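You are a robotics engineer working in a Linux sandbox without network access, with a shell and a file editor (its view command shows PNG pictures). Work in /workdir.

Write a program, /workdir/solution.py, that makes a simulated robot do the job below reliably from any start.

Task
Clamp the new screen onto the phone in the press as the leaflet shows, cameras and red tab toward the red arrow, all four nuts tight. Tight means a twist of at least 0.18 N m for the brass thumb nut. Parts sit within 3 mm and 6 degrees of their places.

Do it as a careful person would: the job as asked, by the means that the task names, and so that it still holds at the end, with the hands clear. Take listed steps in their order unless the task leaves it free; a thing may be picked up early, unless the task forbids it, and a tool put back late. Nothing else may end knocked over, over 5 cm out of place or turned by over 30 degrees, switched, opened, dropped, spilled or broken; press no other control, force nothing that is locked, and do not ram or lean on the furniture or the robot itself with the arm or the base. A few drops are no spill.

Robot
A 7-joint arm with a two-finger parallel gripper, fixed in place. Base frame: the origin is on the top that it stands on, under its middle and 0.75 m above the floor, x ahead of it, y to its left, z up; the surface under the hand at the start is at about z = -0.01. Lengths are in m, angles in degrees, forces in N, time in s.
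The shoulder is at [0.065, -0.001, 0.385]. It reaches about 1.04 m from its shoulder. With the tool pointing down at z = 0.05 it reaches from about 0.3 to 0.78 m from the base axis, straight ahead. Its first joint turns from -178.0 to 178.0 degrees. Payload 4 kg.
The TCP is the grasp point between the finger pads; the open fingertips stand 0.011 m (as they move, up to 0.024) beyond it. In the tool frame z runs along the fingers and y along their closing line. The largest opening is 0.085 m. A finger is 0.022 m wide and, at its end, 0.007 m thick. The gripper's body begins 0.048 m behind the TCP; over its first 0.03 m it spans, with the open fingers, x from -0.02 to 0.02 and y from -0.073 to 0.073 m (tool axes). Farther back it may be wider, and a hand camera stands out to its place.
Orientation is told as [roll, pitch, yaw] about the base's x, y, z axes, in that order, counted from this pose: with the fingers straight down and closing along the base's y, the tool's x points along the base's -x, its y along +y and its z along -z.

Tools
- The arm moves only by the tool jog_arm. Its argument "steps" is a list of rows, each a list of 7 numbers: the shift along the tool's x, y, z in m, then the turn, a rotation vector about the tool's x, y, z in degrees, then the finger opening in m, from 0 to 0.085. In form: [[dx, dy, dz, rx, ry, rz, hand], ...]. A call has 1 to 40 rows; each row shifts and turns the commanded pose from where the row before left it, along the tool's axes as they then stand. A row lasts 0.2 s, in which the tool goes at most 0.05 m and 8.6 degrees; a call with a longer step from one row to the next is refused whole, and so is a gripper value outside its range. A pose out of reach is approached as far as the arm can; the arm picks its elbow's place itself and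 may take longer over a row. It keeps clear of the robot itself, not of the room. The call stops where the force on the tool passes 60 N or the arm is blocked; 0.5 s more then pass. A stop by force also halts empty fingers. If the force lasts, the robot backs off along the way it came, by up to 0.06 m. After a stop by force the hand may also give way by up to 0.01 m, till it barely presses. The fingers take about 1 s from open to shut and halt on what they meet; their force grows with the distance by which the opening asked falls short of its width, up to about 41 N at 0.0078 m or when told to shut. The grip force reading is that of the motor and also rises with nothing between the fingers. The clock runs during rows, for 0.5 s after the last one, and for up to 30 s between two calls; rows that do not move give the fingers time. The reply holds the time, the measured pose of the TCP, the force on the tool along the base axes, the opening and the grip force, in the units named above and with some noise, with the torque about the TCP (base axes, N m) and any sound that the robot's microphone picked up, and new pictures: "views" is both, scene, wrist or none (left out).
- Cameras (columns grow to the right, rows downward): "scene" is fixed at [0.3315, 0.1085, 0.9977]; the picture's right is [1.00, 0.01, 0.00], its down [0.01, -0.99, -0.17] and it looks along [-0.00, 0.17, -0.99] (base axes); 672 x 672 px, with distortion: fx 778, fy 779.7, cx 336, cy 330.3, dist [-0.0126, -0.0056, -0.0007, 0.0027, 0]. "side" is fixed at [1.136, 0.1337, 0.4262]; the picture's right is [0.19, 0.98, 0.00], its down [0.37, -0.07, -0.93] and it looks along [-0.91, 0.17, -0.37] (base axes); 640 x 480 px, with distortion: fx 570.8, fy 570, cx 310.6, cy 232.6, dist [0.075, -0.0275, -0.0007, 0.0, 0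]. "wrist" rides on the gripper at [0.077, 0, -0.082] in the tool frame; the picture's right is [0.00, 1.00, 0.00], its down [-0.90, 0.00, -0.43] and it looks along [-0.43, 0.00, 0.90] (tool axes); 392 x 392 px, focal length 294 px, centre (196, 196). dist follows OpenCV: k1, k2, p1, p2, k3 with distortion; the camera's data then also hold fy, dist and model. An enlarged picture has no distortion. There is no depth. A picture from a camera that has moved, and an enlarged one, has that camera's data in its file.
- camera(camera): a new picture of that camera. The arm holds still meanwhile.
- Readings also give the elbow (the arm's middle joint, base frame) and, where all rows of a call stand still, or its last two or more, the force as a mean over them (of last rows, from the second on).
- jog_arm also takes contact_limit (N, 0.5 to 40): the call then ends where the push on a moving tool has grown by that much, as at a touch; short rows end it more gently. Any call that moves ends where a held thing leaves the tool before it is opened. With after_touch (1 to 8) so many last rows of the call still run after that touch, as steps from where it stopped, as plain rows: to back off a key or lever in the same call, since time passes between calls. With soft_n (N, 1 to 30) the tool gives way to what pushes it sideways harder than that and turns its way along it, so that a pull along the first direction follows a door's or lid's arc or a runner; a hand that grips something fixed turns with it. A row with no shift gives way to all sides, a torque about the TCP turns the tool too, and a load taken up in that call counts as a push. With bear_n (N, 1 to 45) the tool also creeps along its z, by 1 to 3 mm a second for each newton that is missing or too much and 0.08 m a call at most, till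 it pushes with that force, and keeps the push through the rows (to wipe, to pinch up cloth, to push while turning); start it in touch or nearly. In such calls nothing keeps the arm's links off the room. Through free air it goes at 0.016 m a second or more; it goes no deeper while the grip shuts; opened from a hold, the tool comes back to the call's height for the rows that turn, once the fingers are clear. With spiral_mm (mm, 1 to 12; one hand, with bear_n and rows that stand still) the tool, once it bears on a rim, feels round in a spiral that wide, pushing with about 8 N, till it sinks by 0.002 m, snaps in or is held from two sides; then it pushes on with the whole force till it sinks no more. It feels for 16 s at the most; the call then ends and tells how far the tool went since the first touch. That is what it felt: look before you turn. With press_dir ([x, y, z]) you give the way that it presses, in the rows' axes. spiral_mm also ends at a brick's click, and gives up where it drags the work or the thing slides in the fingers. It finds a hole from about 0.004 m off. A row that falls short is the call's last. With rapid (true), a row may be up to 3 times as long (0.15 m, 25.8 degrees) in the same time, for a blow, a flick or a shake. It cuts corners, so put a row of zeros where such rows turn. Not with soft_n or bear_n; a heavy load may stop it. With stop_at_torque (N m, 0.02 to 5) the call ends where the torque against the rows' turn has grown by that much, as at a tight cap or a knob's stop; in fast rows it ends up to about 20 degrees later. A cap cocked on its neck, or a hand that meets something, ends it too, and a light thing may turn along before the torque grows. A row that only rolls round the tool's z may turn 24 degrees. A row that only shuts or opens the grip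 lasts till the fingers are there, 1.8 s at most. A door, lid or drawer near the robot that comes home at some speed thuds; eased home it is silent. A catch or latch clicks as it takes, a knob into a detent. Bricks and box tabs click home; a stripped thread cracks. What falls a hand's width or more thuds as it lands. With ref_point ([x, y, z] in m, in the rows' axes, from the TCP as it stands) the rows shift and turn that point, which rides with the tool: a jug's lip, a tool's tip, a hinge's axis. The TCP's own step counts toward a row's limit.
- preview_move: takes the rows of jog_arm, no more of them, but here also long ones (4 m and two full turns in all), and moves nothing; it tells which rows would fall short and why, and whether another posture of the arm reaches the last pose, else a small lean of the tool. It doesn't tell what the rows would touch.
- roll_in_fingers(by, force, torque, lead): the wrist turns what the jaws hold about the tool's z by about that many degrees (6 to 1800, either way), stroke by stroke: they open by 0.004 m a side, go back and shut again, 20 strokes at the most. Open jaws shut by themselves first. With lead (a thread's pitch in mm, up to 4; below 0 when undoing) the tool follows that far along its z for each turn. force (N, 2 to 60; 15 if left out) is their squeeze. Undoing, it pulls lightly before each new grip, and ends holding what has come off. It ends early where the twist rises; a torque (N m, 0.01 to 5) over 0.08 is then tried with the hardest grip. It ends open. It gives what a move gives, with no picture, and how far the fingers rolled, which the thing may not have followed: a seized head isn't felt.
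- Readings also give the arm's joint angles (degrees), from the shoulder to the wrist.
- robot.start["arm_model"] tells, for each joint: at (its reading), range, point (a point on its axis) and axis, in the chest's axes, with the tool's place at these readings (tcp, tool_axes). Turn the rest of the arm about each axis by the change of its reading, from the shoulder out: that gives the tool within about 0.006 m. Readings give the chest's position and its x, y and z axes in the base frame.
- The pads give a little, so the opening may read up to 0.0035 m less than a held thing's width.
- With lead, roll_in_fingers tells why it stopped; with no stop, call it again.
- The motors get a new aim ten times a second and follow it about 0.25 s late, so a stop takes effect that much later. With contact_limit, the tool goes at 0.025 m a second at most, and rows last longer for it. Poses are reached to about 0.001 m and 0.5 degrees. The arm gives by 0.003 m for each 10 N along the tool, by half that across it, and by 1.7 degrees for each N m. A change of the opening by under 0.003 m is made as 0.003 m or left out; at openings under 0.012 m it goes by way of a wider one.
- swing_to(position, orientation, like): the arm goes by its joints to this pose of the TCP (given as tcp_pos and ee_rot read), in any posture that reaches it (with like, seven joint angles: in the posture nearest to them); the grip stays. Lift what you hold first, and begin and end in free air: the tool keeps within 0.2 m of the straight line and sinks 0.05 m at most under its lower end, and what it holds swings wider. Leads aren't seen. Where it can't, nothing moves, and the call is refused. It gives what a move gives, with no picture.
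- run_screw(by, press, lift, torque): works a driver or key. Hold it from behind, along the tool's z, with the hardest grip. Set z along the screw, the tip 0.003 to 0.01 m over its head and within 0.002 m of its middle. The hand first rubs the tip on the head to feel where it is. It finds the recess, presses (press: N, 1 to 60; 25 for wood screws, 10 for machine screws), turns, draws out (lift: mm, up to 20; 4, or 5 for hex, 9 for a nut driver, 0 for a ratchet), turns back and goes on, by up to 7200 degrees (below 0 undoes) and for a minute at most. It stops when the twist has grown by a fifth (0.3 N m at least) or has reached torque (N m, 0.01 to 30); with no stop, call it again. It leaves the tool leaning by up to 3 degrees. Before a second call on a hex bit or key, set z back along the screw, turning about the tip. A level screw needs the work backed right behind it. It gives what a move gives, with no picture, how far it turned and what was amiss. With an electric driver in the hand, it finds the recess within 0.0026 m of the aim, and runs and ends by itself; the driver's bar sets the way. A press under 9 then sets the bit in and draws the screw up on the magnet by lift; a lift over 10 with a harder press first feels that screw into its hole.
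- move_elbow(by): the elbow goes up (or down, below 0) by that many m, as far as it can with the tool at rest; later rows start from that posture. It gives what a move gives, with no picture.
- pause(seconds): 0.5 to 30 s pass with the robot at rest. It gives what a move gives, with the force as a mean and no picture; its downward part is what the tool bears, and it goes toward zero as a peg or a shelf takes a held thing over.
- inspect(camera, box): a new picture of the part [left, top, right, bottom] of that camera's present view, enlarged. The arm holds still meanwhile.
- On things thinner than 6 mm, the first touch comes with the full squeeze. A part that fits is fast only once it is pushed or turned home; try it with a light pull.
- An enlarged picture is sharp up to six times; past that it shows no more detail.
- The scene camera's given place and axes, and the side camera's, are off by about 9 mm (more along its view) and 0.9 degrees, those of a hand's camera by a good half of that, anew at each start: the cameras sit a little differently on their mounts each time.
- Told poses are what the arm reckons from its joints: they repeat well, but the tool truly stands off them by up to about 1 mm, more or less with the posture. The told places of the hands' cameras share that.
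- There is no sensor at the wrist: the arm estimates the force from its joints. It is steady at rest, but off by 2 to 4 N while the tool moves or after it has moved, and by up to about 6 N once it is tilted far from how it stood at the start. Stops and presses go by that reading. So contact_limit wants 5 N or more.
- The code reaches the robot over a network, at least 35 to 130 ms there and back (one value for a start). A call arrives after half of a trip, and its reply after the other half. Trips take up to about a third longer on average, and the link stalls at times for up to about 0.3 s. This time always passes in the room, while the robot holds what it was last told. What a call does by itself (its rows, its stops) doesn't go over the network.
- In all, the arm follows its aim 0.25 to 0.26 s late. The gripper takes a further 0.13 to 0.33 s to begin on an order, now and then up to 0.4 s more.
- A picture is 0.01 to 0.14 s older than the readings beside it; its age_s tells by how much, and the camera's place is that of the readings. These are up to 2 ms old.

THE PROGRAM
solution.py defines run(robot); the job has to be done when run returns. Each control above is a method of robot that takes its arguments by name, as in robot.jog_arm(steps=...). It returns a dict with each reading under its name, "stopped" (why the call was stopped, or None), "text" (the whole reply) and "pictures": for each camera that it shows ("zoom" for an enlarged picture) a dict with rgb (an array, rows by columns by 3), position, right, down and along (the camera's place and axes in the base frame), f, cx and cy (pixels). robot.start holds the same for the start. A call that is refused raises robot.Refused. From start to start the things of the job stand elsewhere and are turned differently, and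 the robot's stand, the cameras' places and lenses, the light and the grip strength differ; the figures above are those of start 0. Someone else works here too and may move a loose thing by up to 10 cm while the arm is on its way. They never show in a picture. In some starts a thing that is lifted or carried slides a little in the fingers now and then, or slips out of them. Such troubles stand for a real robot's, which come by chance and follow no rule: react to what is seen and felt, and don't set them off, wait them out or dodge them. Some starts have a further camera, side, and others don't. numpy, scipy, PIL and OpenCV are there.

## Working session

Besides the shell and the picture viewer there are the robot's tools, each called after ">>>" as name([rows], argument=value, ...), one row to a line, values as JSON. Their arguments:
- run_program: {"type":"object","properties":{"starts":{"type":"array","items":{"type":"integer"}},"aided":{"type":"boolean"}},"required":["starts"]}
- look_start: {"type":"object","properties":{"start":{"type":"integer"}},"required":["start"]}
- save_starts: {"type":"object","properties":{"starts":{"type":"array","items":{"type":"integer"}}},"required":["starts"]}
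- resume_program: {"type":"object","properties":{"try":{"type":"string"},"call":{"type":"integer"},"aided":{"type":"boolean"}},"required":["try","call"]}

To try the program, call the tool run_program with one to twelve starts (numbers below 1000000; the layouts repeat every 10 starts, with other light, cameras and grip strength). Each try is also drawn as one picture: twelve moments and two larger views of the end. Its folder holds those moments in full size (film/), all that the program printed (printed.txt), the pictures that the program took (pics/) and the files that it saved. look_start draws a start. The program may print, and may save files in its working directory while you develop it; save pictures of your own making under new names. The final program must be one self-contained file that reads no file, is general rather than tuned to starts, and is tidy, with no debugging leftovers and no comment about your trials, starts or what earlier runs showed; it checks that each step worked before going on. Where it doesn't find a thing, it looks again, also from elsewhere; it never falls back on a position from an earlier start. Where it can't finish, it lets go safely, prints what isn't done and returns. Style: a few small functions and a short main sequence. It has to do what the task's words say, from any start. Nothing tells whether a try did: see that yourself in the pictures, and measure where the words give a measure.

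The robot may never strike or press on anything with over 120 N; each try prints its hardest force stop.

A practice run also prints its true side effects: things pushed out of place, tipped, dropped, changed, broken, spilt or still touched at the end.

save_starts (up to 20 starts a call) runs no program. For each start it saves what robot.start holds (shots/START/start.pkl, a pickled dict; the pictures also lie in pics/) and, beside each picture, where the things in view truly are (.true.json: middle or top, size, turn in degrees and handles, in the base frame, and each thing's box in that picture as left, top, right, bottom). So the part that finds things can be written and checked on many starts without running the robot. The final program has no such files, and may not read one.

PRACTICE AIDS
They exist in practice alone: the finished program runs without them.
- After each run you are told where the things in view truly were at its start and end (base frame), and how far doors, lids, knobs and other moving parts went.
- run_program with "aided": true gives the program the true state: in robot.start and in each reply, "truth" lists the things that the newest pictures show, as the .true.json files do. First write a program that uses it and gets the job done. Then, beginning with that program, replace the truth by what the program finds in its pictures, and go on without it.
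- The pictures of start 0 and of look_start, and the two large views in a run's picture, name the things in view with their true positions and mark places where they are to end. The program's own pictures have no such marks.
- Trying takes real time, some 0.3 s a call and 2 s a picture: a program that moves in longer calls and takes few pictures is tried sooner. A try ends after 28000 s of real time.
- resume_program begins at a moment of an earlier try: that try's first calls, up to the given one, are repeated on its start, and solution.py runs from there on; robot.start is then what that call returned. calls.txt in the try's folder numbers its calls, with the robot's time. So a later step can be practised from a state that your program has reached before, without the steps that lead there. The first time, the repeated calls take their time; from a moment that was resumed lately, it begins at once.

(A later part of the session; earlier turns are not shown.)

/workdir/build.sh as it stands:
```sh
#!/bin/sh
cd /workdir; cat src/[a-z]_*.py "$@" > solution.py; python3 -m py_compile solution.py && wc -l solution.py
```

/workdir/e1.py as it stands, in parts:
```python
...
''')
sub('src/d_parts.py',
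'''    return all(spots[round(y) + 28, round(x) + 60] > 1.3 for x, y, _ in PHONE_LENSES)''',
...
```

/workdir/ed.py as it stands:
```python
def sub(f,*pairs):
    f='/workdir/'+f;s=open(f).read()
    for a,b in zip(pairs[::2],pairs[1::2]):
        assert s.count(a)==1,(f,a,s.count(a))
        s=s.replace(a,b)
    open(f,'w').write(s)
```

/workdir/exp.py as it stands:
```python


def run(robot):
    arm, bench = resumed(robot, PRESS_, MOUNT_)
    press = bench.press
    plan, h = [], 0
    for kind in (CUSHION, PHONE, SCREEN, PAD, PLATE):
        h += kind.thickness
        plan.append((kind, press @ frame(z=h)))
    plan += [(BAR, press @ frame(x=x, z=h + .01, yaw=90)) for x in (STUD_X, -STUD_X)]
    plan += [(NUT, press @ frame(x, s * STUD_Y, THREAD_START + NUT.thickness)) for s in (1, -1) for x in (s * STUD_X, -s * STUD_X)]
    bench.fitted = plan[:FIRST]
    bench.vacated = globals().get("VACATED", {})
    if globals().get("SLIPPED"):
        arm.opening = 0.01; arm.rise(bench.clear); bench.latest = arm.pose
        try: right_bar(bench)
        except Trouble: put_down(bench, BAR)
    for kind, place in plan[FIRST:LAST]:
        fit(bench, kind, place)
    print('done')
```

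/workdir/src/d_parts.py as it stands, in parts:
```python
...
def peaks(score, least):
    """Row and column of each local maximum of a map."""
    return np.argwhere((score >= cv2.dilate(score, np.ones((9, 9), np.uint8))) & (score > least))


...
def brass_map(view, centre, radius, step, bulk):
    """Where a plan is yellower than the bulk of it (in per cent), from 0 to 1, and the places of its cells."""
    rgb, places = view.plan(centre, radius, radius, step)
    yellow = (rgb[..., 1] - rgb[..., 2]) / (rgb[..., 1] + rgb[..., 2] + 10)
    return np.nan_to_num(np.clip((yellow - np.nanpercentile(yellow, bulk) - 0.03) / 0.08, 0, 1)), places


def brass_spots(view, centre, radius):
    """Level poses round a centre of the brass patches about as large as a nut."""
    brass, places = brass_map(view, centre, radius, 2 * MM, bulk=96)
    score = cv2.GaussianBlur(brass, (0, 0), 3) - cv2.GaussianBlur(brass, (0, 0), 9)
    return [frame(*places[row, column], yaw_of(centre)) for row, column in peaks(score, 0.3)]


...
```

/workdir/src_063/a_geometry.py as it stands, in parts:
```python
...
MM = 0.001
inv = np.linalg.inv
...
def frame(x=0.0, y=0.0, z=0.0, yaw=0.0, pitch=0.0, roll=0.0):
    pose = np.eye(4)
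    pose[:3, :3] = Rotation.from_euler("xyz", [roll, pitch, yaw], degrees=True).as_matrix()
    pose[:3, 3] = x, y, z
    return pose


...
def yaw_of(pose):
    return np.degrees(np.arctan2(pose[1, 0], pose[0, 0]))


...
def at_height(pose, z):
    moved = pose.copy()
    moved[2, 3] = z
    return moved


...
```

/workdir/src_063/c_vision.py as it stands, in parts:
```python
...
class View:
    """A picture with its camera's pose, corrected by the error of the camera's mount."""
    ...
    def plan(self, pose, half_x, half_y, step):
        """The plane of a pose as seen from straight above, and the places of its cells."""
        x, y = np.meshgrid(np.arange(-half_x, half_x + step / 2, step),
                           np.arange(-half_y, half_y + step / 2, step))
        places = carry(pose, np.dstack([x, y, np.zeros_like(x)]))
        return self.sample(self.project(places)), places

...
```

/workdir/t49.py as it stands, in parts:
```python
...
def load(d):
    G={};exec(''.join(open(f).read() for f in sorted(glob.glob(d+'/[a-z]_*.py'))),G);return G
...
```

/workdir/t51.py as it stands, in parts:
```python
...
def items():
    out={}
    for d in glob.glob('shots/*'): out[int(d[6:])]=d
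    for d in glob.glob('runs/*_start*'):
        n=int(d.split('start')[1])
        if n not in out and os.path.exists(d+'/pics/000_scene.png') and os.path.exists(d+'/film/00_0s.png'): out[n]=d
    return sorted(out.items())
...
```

View /workdir/v/a.png

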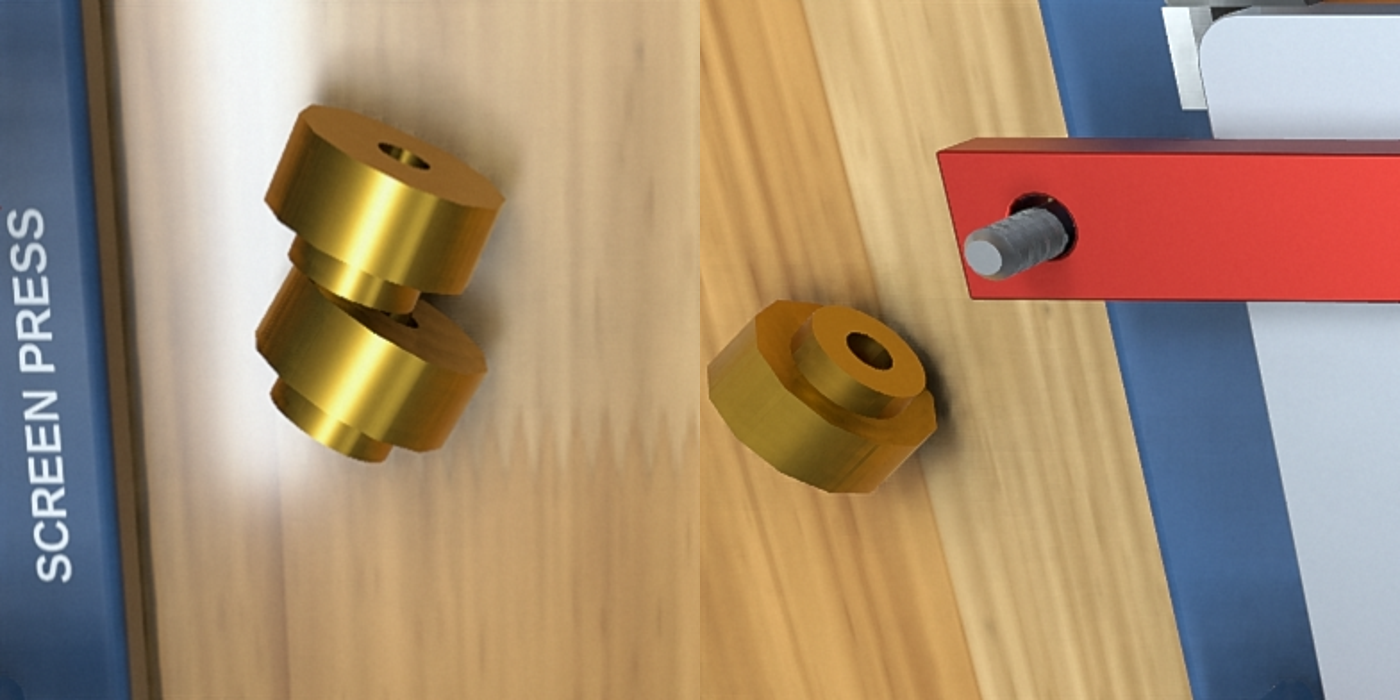

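```bash
cd /workdir && python3 -c "
from PIL import Image
import glob,json,numpy as np
F=[]
for f in glob.glob('runs/073_start1009/pics/*_wrist.json'):
    j=json.load(open(f));p=np.array(j['position'])
    F.append((int(f.split('/')[-1].split('_')[0]),p,f))
F.sort(key=lambda x:x[0])
sel=[x for x in F if np.hypot(*(x[1][:2]-[.56,-.49]))<.05]
print([(x[0],x[1]) for x in sel])
im=[Image.open(x[2].replace('.json','.png')).convert('RGB').resize((600,600)) for x in sel[:3]]
o=Image.new('RGB',(600*len(im),600))
for i,x in enumerate(im): o.paste(x,(600*i,0))
o.save('v/a.png')"
```

```text
[(323, array([ 0.5765, -0.4755,  0.4005])), (343, array([ 0.5843, -0.4599,  0.4003])), (362, array([ 0.5607, -0.4827,  0.4013])), (399, array([ 0.5399, -0.471 ,  0.4014])), (404, array([ 0.5767, -0.4759,  0.4003])), (421, array([ 0.5474, -0.4561,  0.4011])), (424, array([ 0.5849, -0.4605,  0.4006])), (438, array([ 0.5249, -0.4794,  0.4009])), (444, array([ 0.5615, -0.4835,  0.4013])), (460, array([ 0.5391, -0.4726,  0.401 ])), (480, array([ 0.5402, -0.4755,  0.4016])), (485, array([ 0.5762, -0.4758,  0.401 ])), (499, array([ 0.5478, -0.4594,  0.4018])), (520, array([ 0.5764, -0.4749,  0.4005])), (539, array([ 0.584 , -0.4604,  0.4011])), (559, array([ 0.5605, -0.4832,  0.4016])), (645, array([ 0.5772, -0.4758,  0.4006])), (666, array([ 0.5851, -0.461 ,  0.4014])), (688, array([ 0.5609, -0.4837,  0.4014])), (716, array([ 0.5394, -0.478 ,  0.4013])), (1005, array([ 0.5341, -0.4733,  0.3869])), (1010, array([ 0.5766, -0.4755,  0.4009])), (1034, array([ 0.5842, -0.4607,  0.4013])), (1068, array([ 0.577 , -0.4762,  0.4002])), (1098, array([ 0.5753, -0.476 ,  0.4005])), (1131, array([ 0.5762, -0.4754,  0.4014])), (1171, array([ 0.5759, -0.4769,  0.4009]))]
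```

View /workdir/v/a.png

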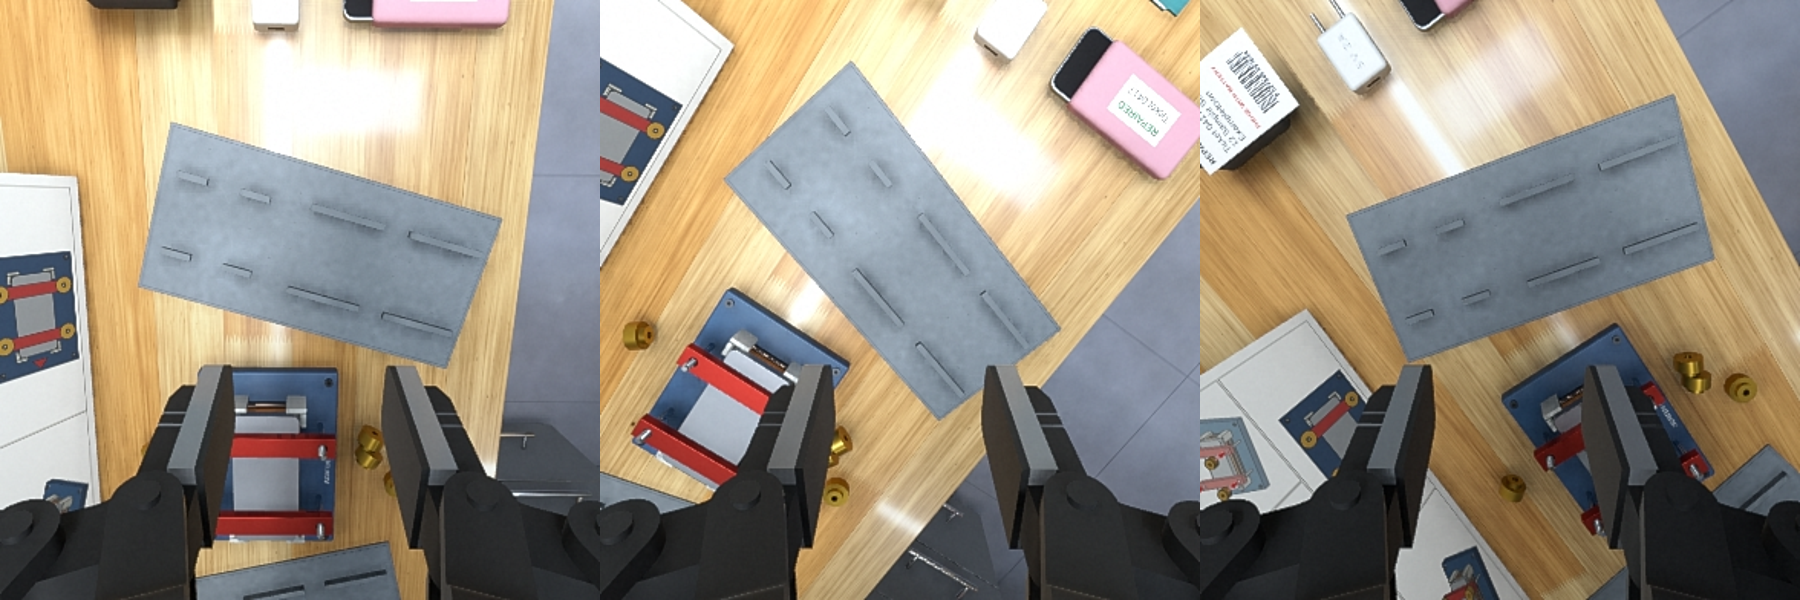

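```bash
cd /workdir && python3 -c "
from PIL import Image
im=[Image.open(f'runs/073_start1009/pics/{n}_wrist.png').convert('RGB').resize((600,600)) for n in (399,460)]
o=Image.new('RGB',(600*len(im),600))
for i,x in enumerate(im): o.paste(x,(600*i,0))
o.save('v/a.png')"; cat lib.py | head -40
```

```text
import glob
exec(''.join(open(f).read() for f in sorted(glob.glob('/workdir/src/[a-g]_*.py'))))
np.set_printoptions(suppress=True,precision=3,linewidth=170)
```

View /workdir/v/a.png

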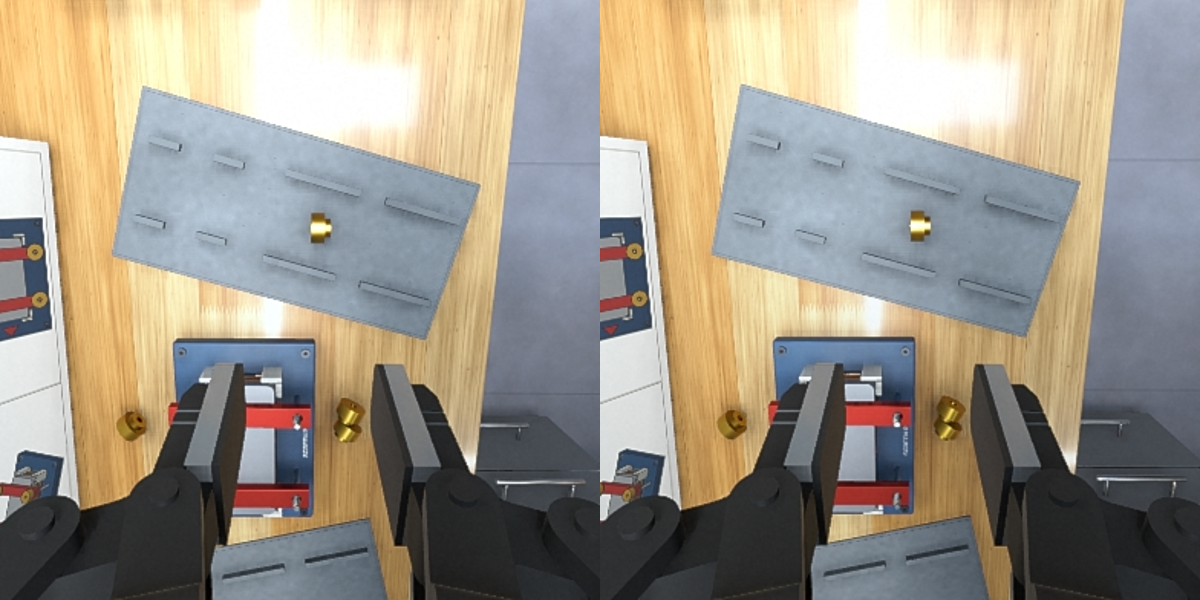

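```bash
cd /workdir && cat nd.py; cat > t68.py <<'E'
from nd import *
import json
from PIL import Image
def load(p):
    j=json.load(open(p+'.json'));j['rgb']=np.array(Image.open(p+'.png').convert('RGB'));return View(j)
v=load('runs/073_start1009/pics/460_wrist')
c=frame(.515,-.455,.0183,-45)
for bulk in (96,90,80):
    brass,places=brass_map(v,c,.2,2*MM,bulk)
    score = cv2.GaussianBlur(brass, (0, 0), 3) - cv2.GaussianBlur(brass, (0, 0), 9)
    print(bulk,[(round(float(score[r,k]),2),np.round(places[r,k,:2]*1e3)) for r,k in peaks(score,.1)])
rgb,_=v.plan(c,.2,.2,2*MM)
y=(rgb[...,1]-rgb[...,2])/(rgb[...,1]+rgb[...,2]+10);print(np.nanpercentile(y,[50,80,90,96,99]))
print(np.round(y[94:110,92:106],2))
E
python3 t68.py
```

```text
from lib import *
import pickle,glob
def mk(d):
    v=View.__new__(View);v.rgb=d['rgb'].astype(np.float32);v.pose=d['pose'];v.lens=d['lens'];return v
DATA={}
for f in sorted(glob.glob('/workdir/runs/065_start*/nuts.pkl')):
    d=pickle.load(open(f,'rb'))
    if d['nuts']: DATA[f.split('start')[1][:4]]=d
96 [(0.56, array([ 367., -363.])), (0.22, array([ 504., -461.])), (0.6, array([ 502., -210.]))]
90 [(0.56, array([ 367., -363.])), (0.23, array([ 504., -461.])), (0.22, array([ 514., -468.])), (0.56, array([ 502., -213.]))]
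80 [(0.5, array([ 367., -366.])), (0.27, array([ 504., -461.])), (0.26, array([ 514., -468.])), (0.38, array([ 501., -215.])), (0.15, array([ 583., -291.])), (0.15, array([ 661., -369.])), (0.21, array([ 549., -254.])), (0.15, array([ 608., -311.])), (0.13, array([ 632., -329.])), (0.12, array([ 693., -390.])), (0.13, array([ 712., -406.])), (0.19, array([ 751., -442.]))]
[0.025 0.161 0.209 0.229 0.372]
[[-0.04 -0.03  0.02  0.27  0.49  0.57  0.43  0.21  0.08  0.04  0.11  0.31  0.57  0.47]
 [-0.04 -0.04  0.02  0.29  0.5   0.58  0.42  0.2   0.07  0.03  0.1   0.3   0.58  0.52]
 [-0.04 -0.04  0.01  0.29  0.52  0.6   0.42  0.19  0.07  0.03  0.1   0.29  0.59  0.52]
 [-0.04 -0.03  0.01  0.25  0.42  0.51  0.37  0.17  0.05  0.02  0.09  0.27  0.52  0.45]
 [-0.03 -0.03 -0.01  0.06  0.12  0.18  0.18  0.1   0.04  0.02  0.06  0.14  0.2   0.15]
 [-0.04 -0.03 -0.03 -0.02 -0.01 -0.01  0.01  0.02  0.02  0.01  0.01  0.01 -0.   -0.01]
 [-0.04 -0.03 -0.04 -0.04 -0.03 -0.03 -0.03 -0.03 -0.02 -0.02 -0.03 -0.03 -0.03 -0.03]
 [-0.04 -0.03 -0.03 -0.04 -0.03 -0.03 -0.03 -0.03 -0.03 -0.03 -0.03 -0.03 -0.03 -0.03]
 [-0.03 -0.03 -0.03 -0.03 -0.03 -0.04 -0.04 -0.04 -0.03 -0.03 -0.03 -0.03 -0.04 -0.03]
 [-0.03 -0.04 -0.03 -0.03 -0.04 -0.04 -0.04 -0.04 -0.04 -0.03 -0.03 -0.03 -0.04 -0.04]
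 [-0.04 -0.03 -0.04 -0.04 -0.04 -0.04 -0.04 -0.04 -0.03 -0.03 -0.03 -0.04 -0.04 -0.04]
 [-0.04 -0.04 -0.04 -0.03 -0.03 -0.03 -0.03 -0.03 -0.04 -0.03 -0.04 -0.04 -0.03 -0.03]
 [-0.04 -0.04 -0.04 -0.03 -0.04 -0.04 -0.04 -0.03 -0.04 -0.04 -0.04 -0.04 -0.03 -0.04]
 [-0.04 -0.04 -0.03 -0.04 -0.04 -0.04 -0.04 -0.04 -0.03 -0.04 -0.04 -0.04 -0.03 -0.03]
 [-0.04 -0.03 -0.04 -0.04 -0.04 -0.03 -0.04 -0.04 -0.03 -0.03 -0.04 -0.04 -0.04 -0.04]
 [-0.04 -0.04 -0.04 -0.04 -0.04 -0.03 -0.04 -0.03 -0.03 -0.03 -0.04 -0.03 -0.04 -0.04]]
```

```bash
cd /workdir && cat >> t68.py <<'E'
def sc(v,c,close):
    brass,places=brass_map(v,c,.2,2*MM,96)
    if close: brass=cv2.morphologyEx(brass,cv2.MORPH_CLOSE,np.ones((close,close)))
    score = cv2.GaussianBlur(brass, (0, 0), 3) - cv2.GaussianBlur(brass, (0, 0), 9)
    return [(float(score[r,k]),places[r,k]) for r,k in peaks(score,.1)]
for close in (0,5,7):
    print(close,[(round(s,2),np.round(p[:2]*1e3)) for s,p in sc(v,c,close)])
    T,F=[],[]
    for s,d in DATA.items():
        for w in d['wide']:
            vv=mk(w);cc=at_height(w['spot'],d['press'][2,3]+.003)
            for q,p in sc(vv,cc,close):
                if (inv(d['press'])@frame(*p))[1,3]>.18: continue
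                near=min(np.hypot(*(p[:2]-n['centre'][:2])) for n in d['nuts'])
                (T if near<.025 else F).append(q)
    b=[.1,.15,.2,.25,.3,.35,.4,.5,1]
    print(' true',np.histogram(T,b)[0],' false',np.histogram(F,b)[0])
E
python3 t68.py | tail -6
```

```text
0 [(0.56, array([ 367., -363.])), (0.22, array([ 504., -461.])), (0.6, array([ 502., -210.]))]
 true [  1   0   1   1   6   7  13 107]  false [5 2 0 0 0 0 0 0]
5 [(0.57, array([ 367., -363.])), (0.38, array([ 507., -463.])), (0.58, array([ 502., -210.]))]
 true [  2   0   0   0   1   2   8 122]  false [17  6  1  3  1  3  0  0]
7 [(0.56, array([ 365., -364.])), (0.53, array([ 508., -465.])), (0.57, array([ 502., -210.]))]
 true [  2   1   0   0   1   2   7 123]  false [18  8  3  6  0  4  3  0]
```

```bash
cd /workdir && python3 - <<'E'
from ed import sub
sub('src/d_parts.py', "yaw_of(centre)) for row, column in peaks(score, 0.3)]", "yaw_of(centre)) for row, column in peaks(score, 0.18)]")
E
./build.sh resume.py exp.py cfgall.py debug.py
```

```text
1370 solution.py
```

>>> resume_program(try="065_start1009", call=268, aided=true)

```text
start 1009: the program ran to its end; ended at 1528 s after 970 calls; force stops 0; side effects: none; picture: runs/075_start1009/film.png
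truly, at the start (base frame, m): black rubber cushion middle [0.319, -0.068, 0.013], turned -32.0 degrees; screenless phone middle [0.27, -0.146, 0.014], turned -32.0 degrees; new screen middle [0.224, -0.221, 0.012], turned -32.0 degrees; orange silicone pad middle [0.439, -0.5, 0.013], turned -60.0 degrees; pressure plate middle [0.515, -0.457, 0.015], turned -60.0 degrees; red clamp bar middle [0.584, -0.417, 0.015], turned -60.0 degrees; red clamp bar middle [0.631, -0.39, 0.015], turned -60.0 degrees; brass thumb nut middle [0.473, -0.183, 0.008], turned 97.0 degrees; brass thumb nut middle [0.305, -0.314, 0.008], turned 154.0 degrees; brass thumb nut middle [0.354, -0.34, 0.008], turned 27.0 degrees; brass thumb nut middle [0.33, -0.411, 0.008], turned -62.0 degrees; yellow scrap dish middle [-0.125, -0.45, 0.018], turned 45.0 degrees; curing button middle [-0.269, -0.24, 0.073], slid to -0.0 (shut 0.0, open 0.002); grey phone mat middle [0.271, -0.144, 0.005], turned -32.0 degrees
truly, at the end (base frame, m): black rubber cushion middle [0.421, -0.279, 0.018], turned -45.0 degrees; screenless phone middle [0.421, -0.279, 0.024], turned -45.0 degrees; new screen middle [0.421, -0.28, 0.029], turned -45.0 degrees; orange silicone pad middle [0.421, -0.279, 0.034], turned -45.0 degrees; pressure plate middle [0.421, -0.279, 0.042], turned -45.0 degrees; red clamp bar middle [0.448, -0.307, 0.052], turned -135.0 degrees; red clamp bar middle [0.394, -0.252, 0.052], turned 45.0 degrees; brass thumb nut middle [0.414, -0.34, 0.07], turned 113.0 degrees; brass thumb nut middle [0.428, -0.218, 0.07], turned -96.0 degrees; brass thumb nut middle [0.36, -0.286, 0.07], turned 82.0 degrees; brass thumb nut middle [0.482, -0.272, 0.07], turned -68.0 degrees; grey press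 parts mat middle [0.529, -0.449, 0.005], turned -60.0 degrees; grey phone mat middle [0.271, -0.144, 0.005], turned -32.0 degrees; screen press leaflet middle [0.642, -0.131, 0.133], turned -47.0 degrees; wall charger middle [0.699, -0.569, 0.011], turned -45.0 degrees; sleeved phone middle [0.619, -0.651, 0.009], turned 45.0 degrees
truly, parts that move: curing button slides from 0 (shut) to 2 (open) mm: -0 at the start, -0 to -0 on the way, -0 at the end
done
```

>>> resume_program(try="065_start1008", call=254, aided=true)

```text
start 1008: the program ran to its end; ended at 1352 s after 811 calls; force stops 0; side effects: none; picture: runs/076_start1008/film.png
truly, at the start (base frame, m): black rubber cushion middle [0.277, -0.107, 0.013], turned -48.0 degrees; screenless phone middle [0.209, -0.169, 0.014], turned -48.0 degrees; new screen middle [0.144, -0.228, 0.012], turned -48.0 degrees; orange silicone pad middle [0.465, -0.519, 0.013], turned -41.0 degrees; pressure plate middle [0.523, -0.453, 0.015], turned -41.0 degrees; red clamp bar middle [0.576, -0.393, 0.015], turned -41.0 degrees; red clamp bar middle [0.611, -0.352, 0.015], turned -41.0 degrees; brass thumb nut middle [0.281, -0.308, 0.008], turned -128.0 degrees; brass thumb nut middle [0.423, -0.121, 0.008], turned 112.0 degrees; brass thumb nut middle [0.485, -0.202, 0.008], turned 64.0 degrees; brass thumb nut middle [0.34, -0.383, 0.008], turned -3.0 degrees; screen press leaflet middle [0.578, -0.062, 0.133], turned -46.0 degrees
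truly, at the end (base frame, m): black rubber cushion middle [0.421, -0.279, 0.018], turned -45.0 degrees; screenless phone middle [0.421, -0.279, 0.024], turned -45.0 degrees; new screen middle [0.421, -0.279, 0.029], turned -45.0 degrees; orange silicone pad middle [0.421, -0.279, 0.034], turned -45.0 degrees; pressure plate middle [0.421, -0.279, 0.042], turned -45.0 degrees; red clamp bar middle [0.447, -0.306, 0.052], turned 45.0 degrees; red clamp bar middle [0.394, -0.253, 0.052], turned 45.0 degrees; brass thumb nut middle [0.482, -0.272, 0.07], turned -113.0 degrees; brass thumb nut middle [0.428, -0.218, 0.07], turned -158.0 degrees; brass thumb nut middle [0.36, -0.286, 0.07], turned -67.0 degrees; brass thumb nut middle [0.414, -0.34, 0.07], turned -112.0 degrees; grey press parts mat middle [0.533, -0.441, 0.005], turned -41.0 degrees; grey phone mat middle [0.211, -0.167, 0.005], turned -48.0 degrees; screen press leaflet middle [0.579, -0.061, 0.133], turned -46.0 degrees; wall charger middle [0.699, -0.569, 0.011], turned -45.0 degrees; sleeved phone middle [0.619, -0.651, 0.009], turned 45.0 degrees
done
```

>>> resume_program(try="065_start1004", call=311, aided=true)

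```text
start 1004: the program ran to its end; ended at 898 s after 435 calls; force stops 0; side effects: none; picture: runs/077_start1004/film.png
truly, at the start (base frame, m): black rubber cushion middle [0.158, 0.389, 0.003], turned 2.0 degrees; screenless phone middle [0.161, 0.297, 0.004], turned 2.0 degrees; new screen middle [0.165, 0.209, 0.002], turned 2.0 degrees; orange silicone pad middle [0.536, 0.217, 0.003], turned -17.0 degrees; pressure plate middle [0.562, 0.301, 0.005], turned -17.0 degrees; red clamp bar middle [0.585, 0.377, 0.005], turned -17.0 degrees; red clamp bar middle [0.601, 0.429, 0.005], turned -17.0 degrees; brass thumb nut middle [0.391, 0.193, -0.002], turned 78.0 degrees; brass thumb nut middle [0.383, 0.474, -0.002], turned -124.0 degrees; brass thumb nut middle [0.222, 0.475, -0.002], turned -60.0 degrees; brass thumb nut middle [0.285, 0.174, -0.002], turned -36.0 degrees; grey phone mat middle [0.161, 0.299, -0.005], turned 2.0 degrees; screen press leaflet middle [0.386, 0.62, 0.123], turned -2.0 degrees
truly, at the end (base frame, m): black rubber cushion middle [0.345, 0.35, 0.008], turned 0.0 degrees; screenless phone middle [0.345, 0.35, 0.014], turned 0.0 degrees; new screen middle [0.345, 0.35, 0.019], turned 0.0 degrees; orange silicone pad middle [0.345, 0.35, 0.024], turned 0.0 degrees; pressure plate middle [0.345, 0.35, 0.032], turned 0.0 degrees; red clamp bar middle [0.384, 0.351, 0.042], turned 90.0 degrees; red clamp bar middle [0.307, 0.35, 0.042], turned 90.0 degrees; brass thumb nut middle [0.307, 0.302, 0.06], turned 68.0 degrees; brass thumb nut middle [0.383, 0.398, 0.06], turned -31.0 degrees; brass thumb nut middle [0.383, 0.302, 0.06], turned -22.0 degrees; brass thumb nut middle [0.307, 0.398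, 0.06], turned 68.0 degrees; grey press parts mat middle [0.567, 0.316, -0.005], turned -17.0 degrees; grey phone mat middle [0.161, 0.299, -0.005], turned 2.0 degrees; screen press leaflet middle [0.386, 0.62, 0.123], turned -2.0 degrees; wall charger middle [0.747, 0.342, 0.001], turned 0.0 degrees; sleeved phone middle [0.748, 0.228, -0.001], turned 90.0 degrees
truly, parts that move: teal mailer left inner wall turns from 90 (shut) to 0 (open) degrees: 0 at the start, 0 to 0 on the way, 0 at the end
done
```

```bash
cd /workdir && cp -r src src_077 && ./build.sh debug.py && cat sm.sh
```

```text
1318 solution.py
#!/bin/sh
# summary of troubles: sm.sh 017
for d in runs/$1_start*; do echo "== $d: $(tail -1 $d/printed.txt | cut -c1-110) t=$(tail -1 $d/log.txt | awk '{print $1}') seated=$(grep -c ' INPLACE' $d/log.txt) lowers=$(grep -c 'mv L' $d/log.txt)"; grep -E '!!' $d/log.txt | grep -v -E '!! (pick_up|insert|measure_hold|search|turn_nut short)|carry_in DROPPED|PLACE .* False' | sed -e 's/  */ /g' -e 's/carry_in //' | cut -c1-110 | head -${2:-6}; done
```

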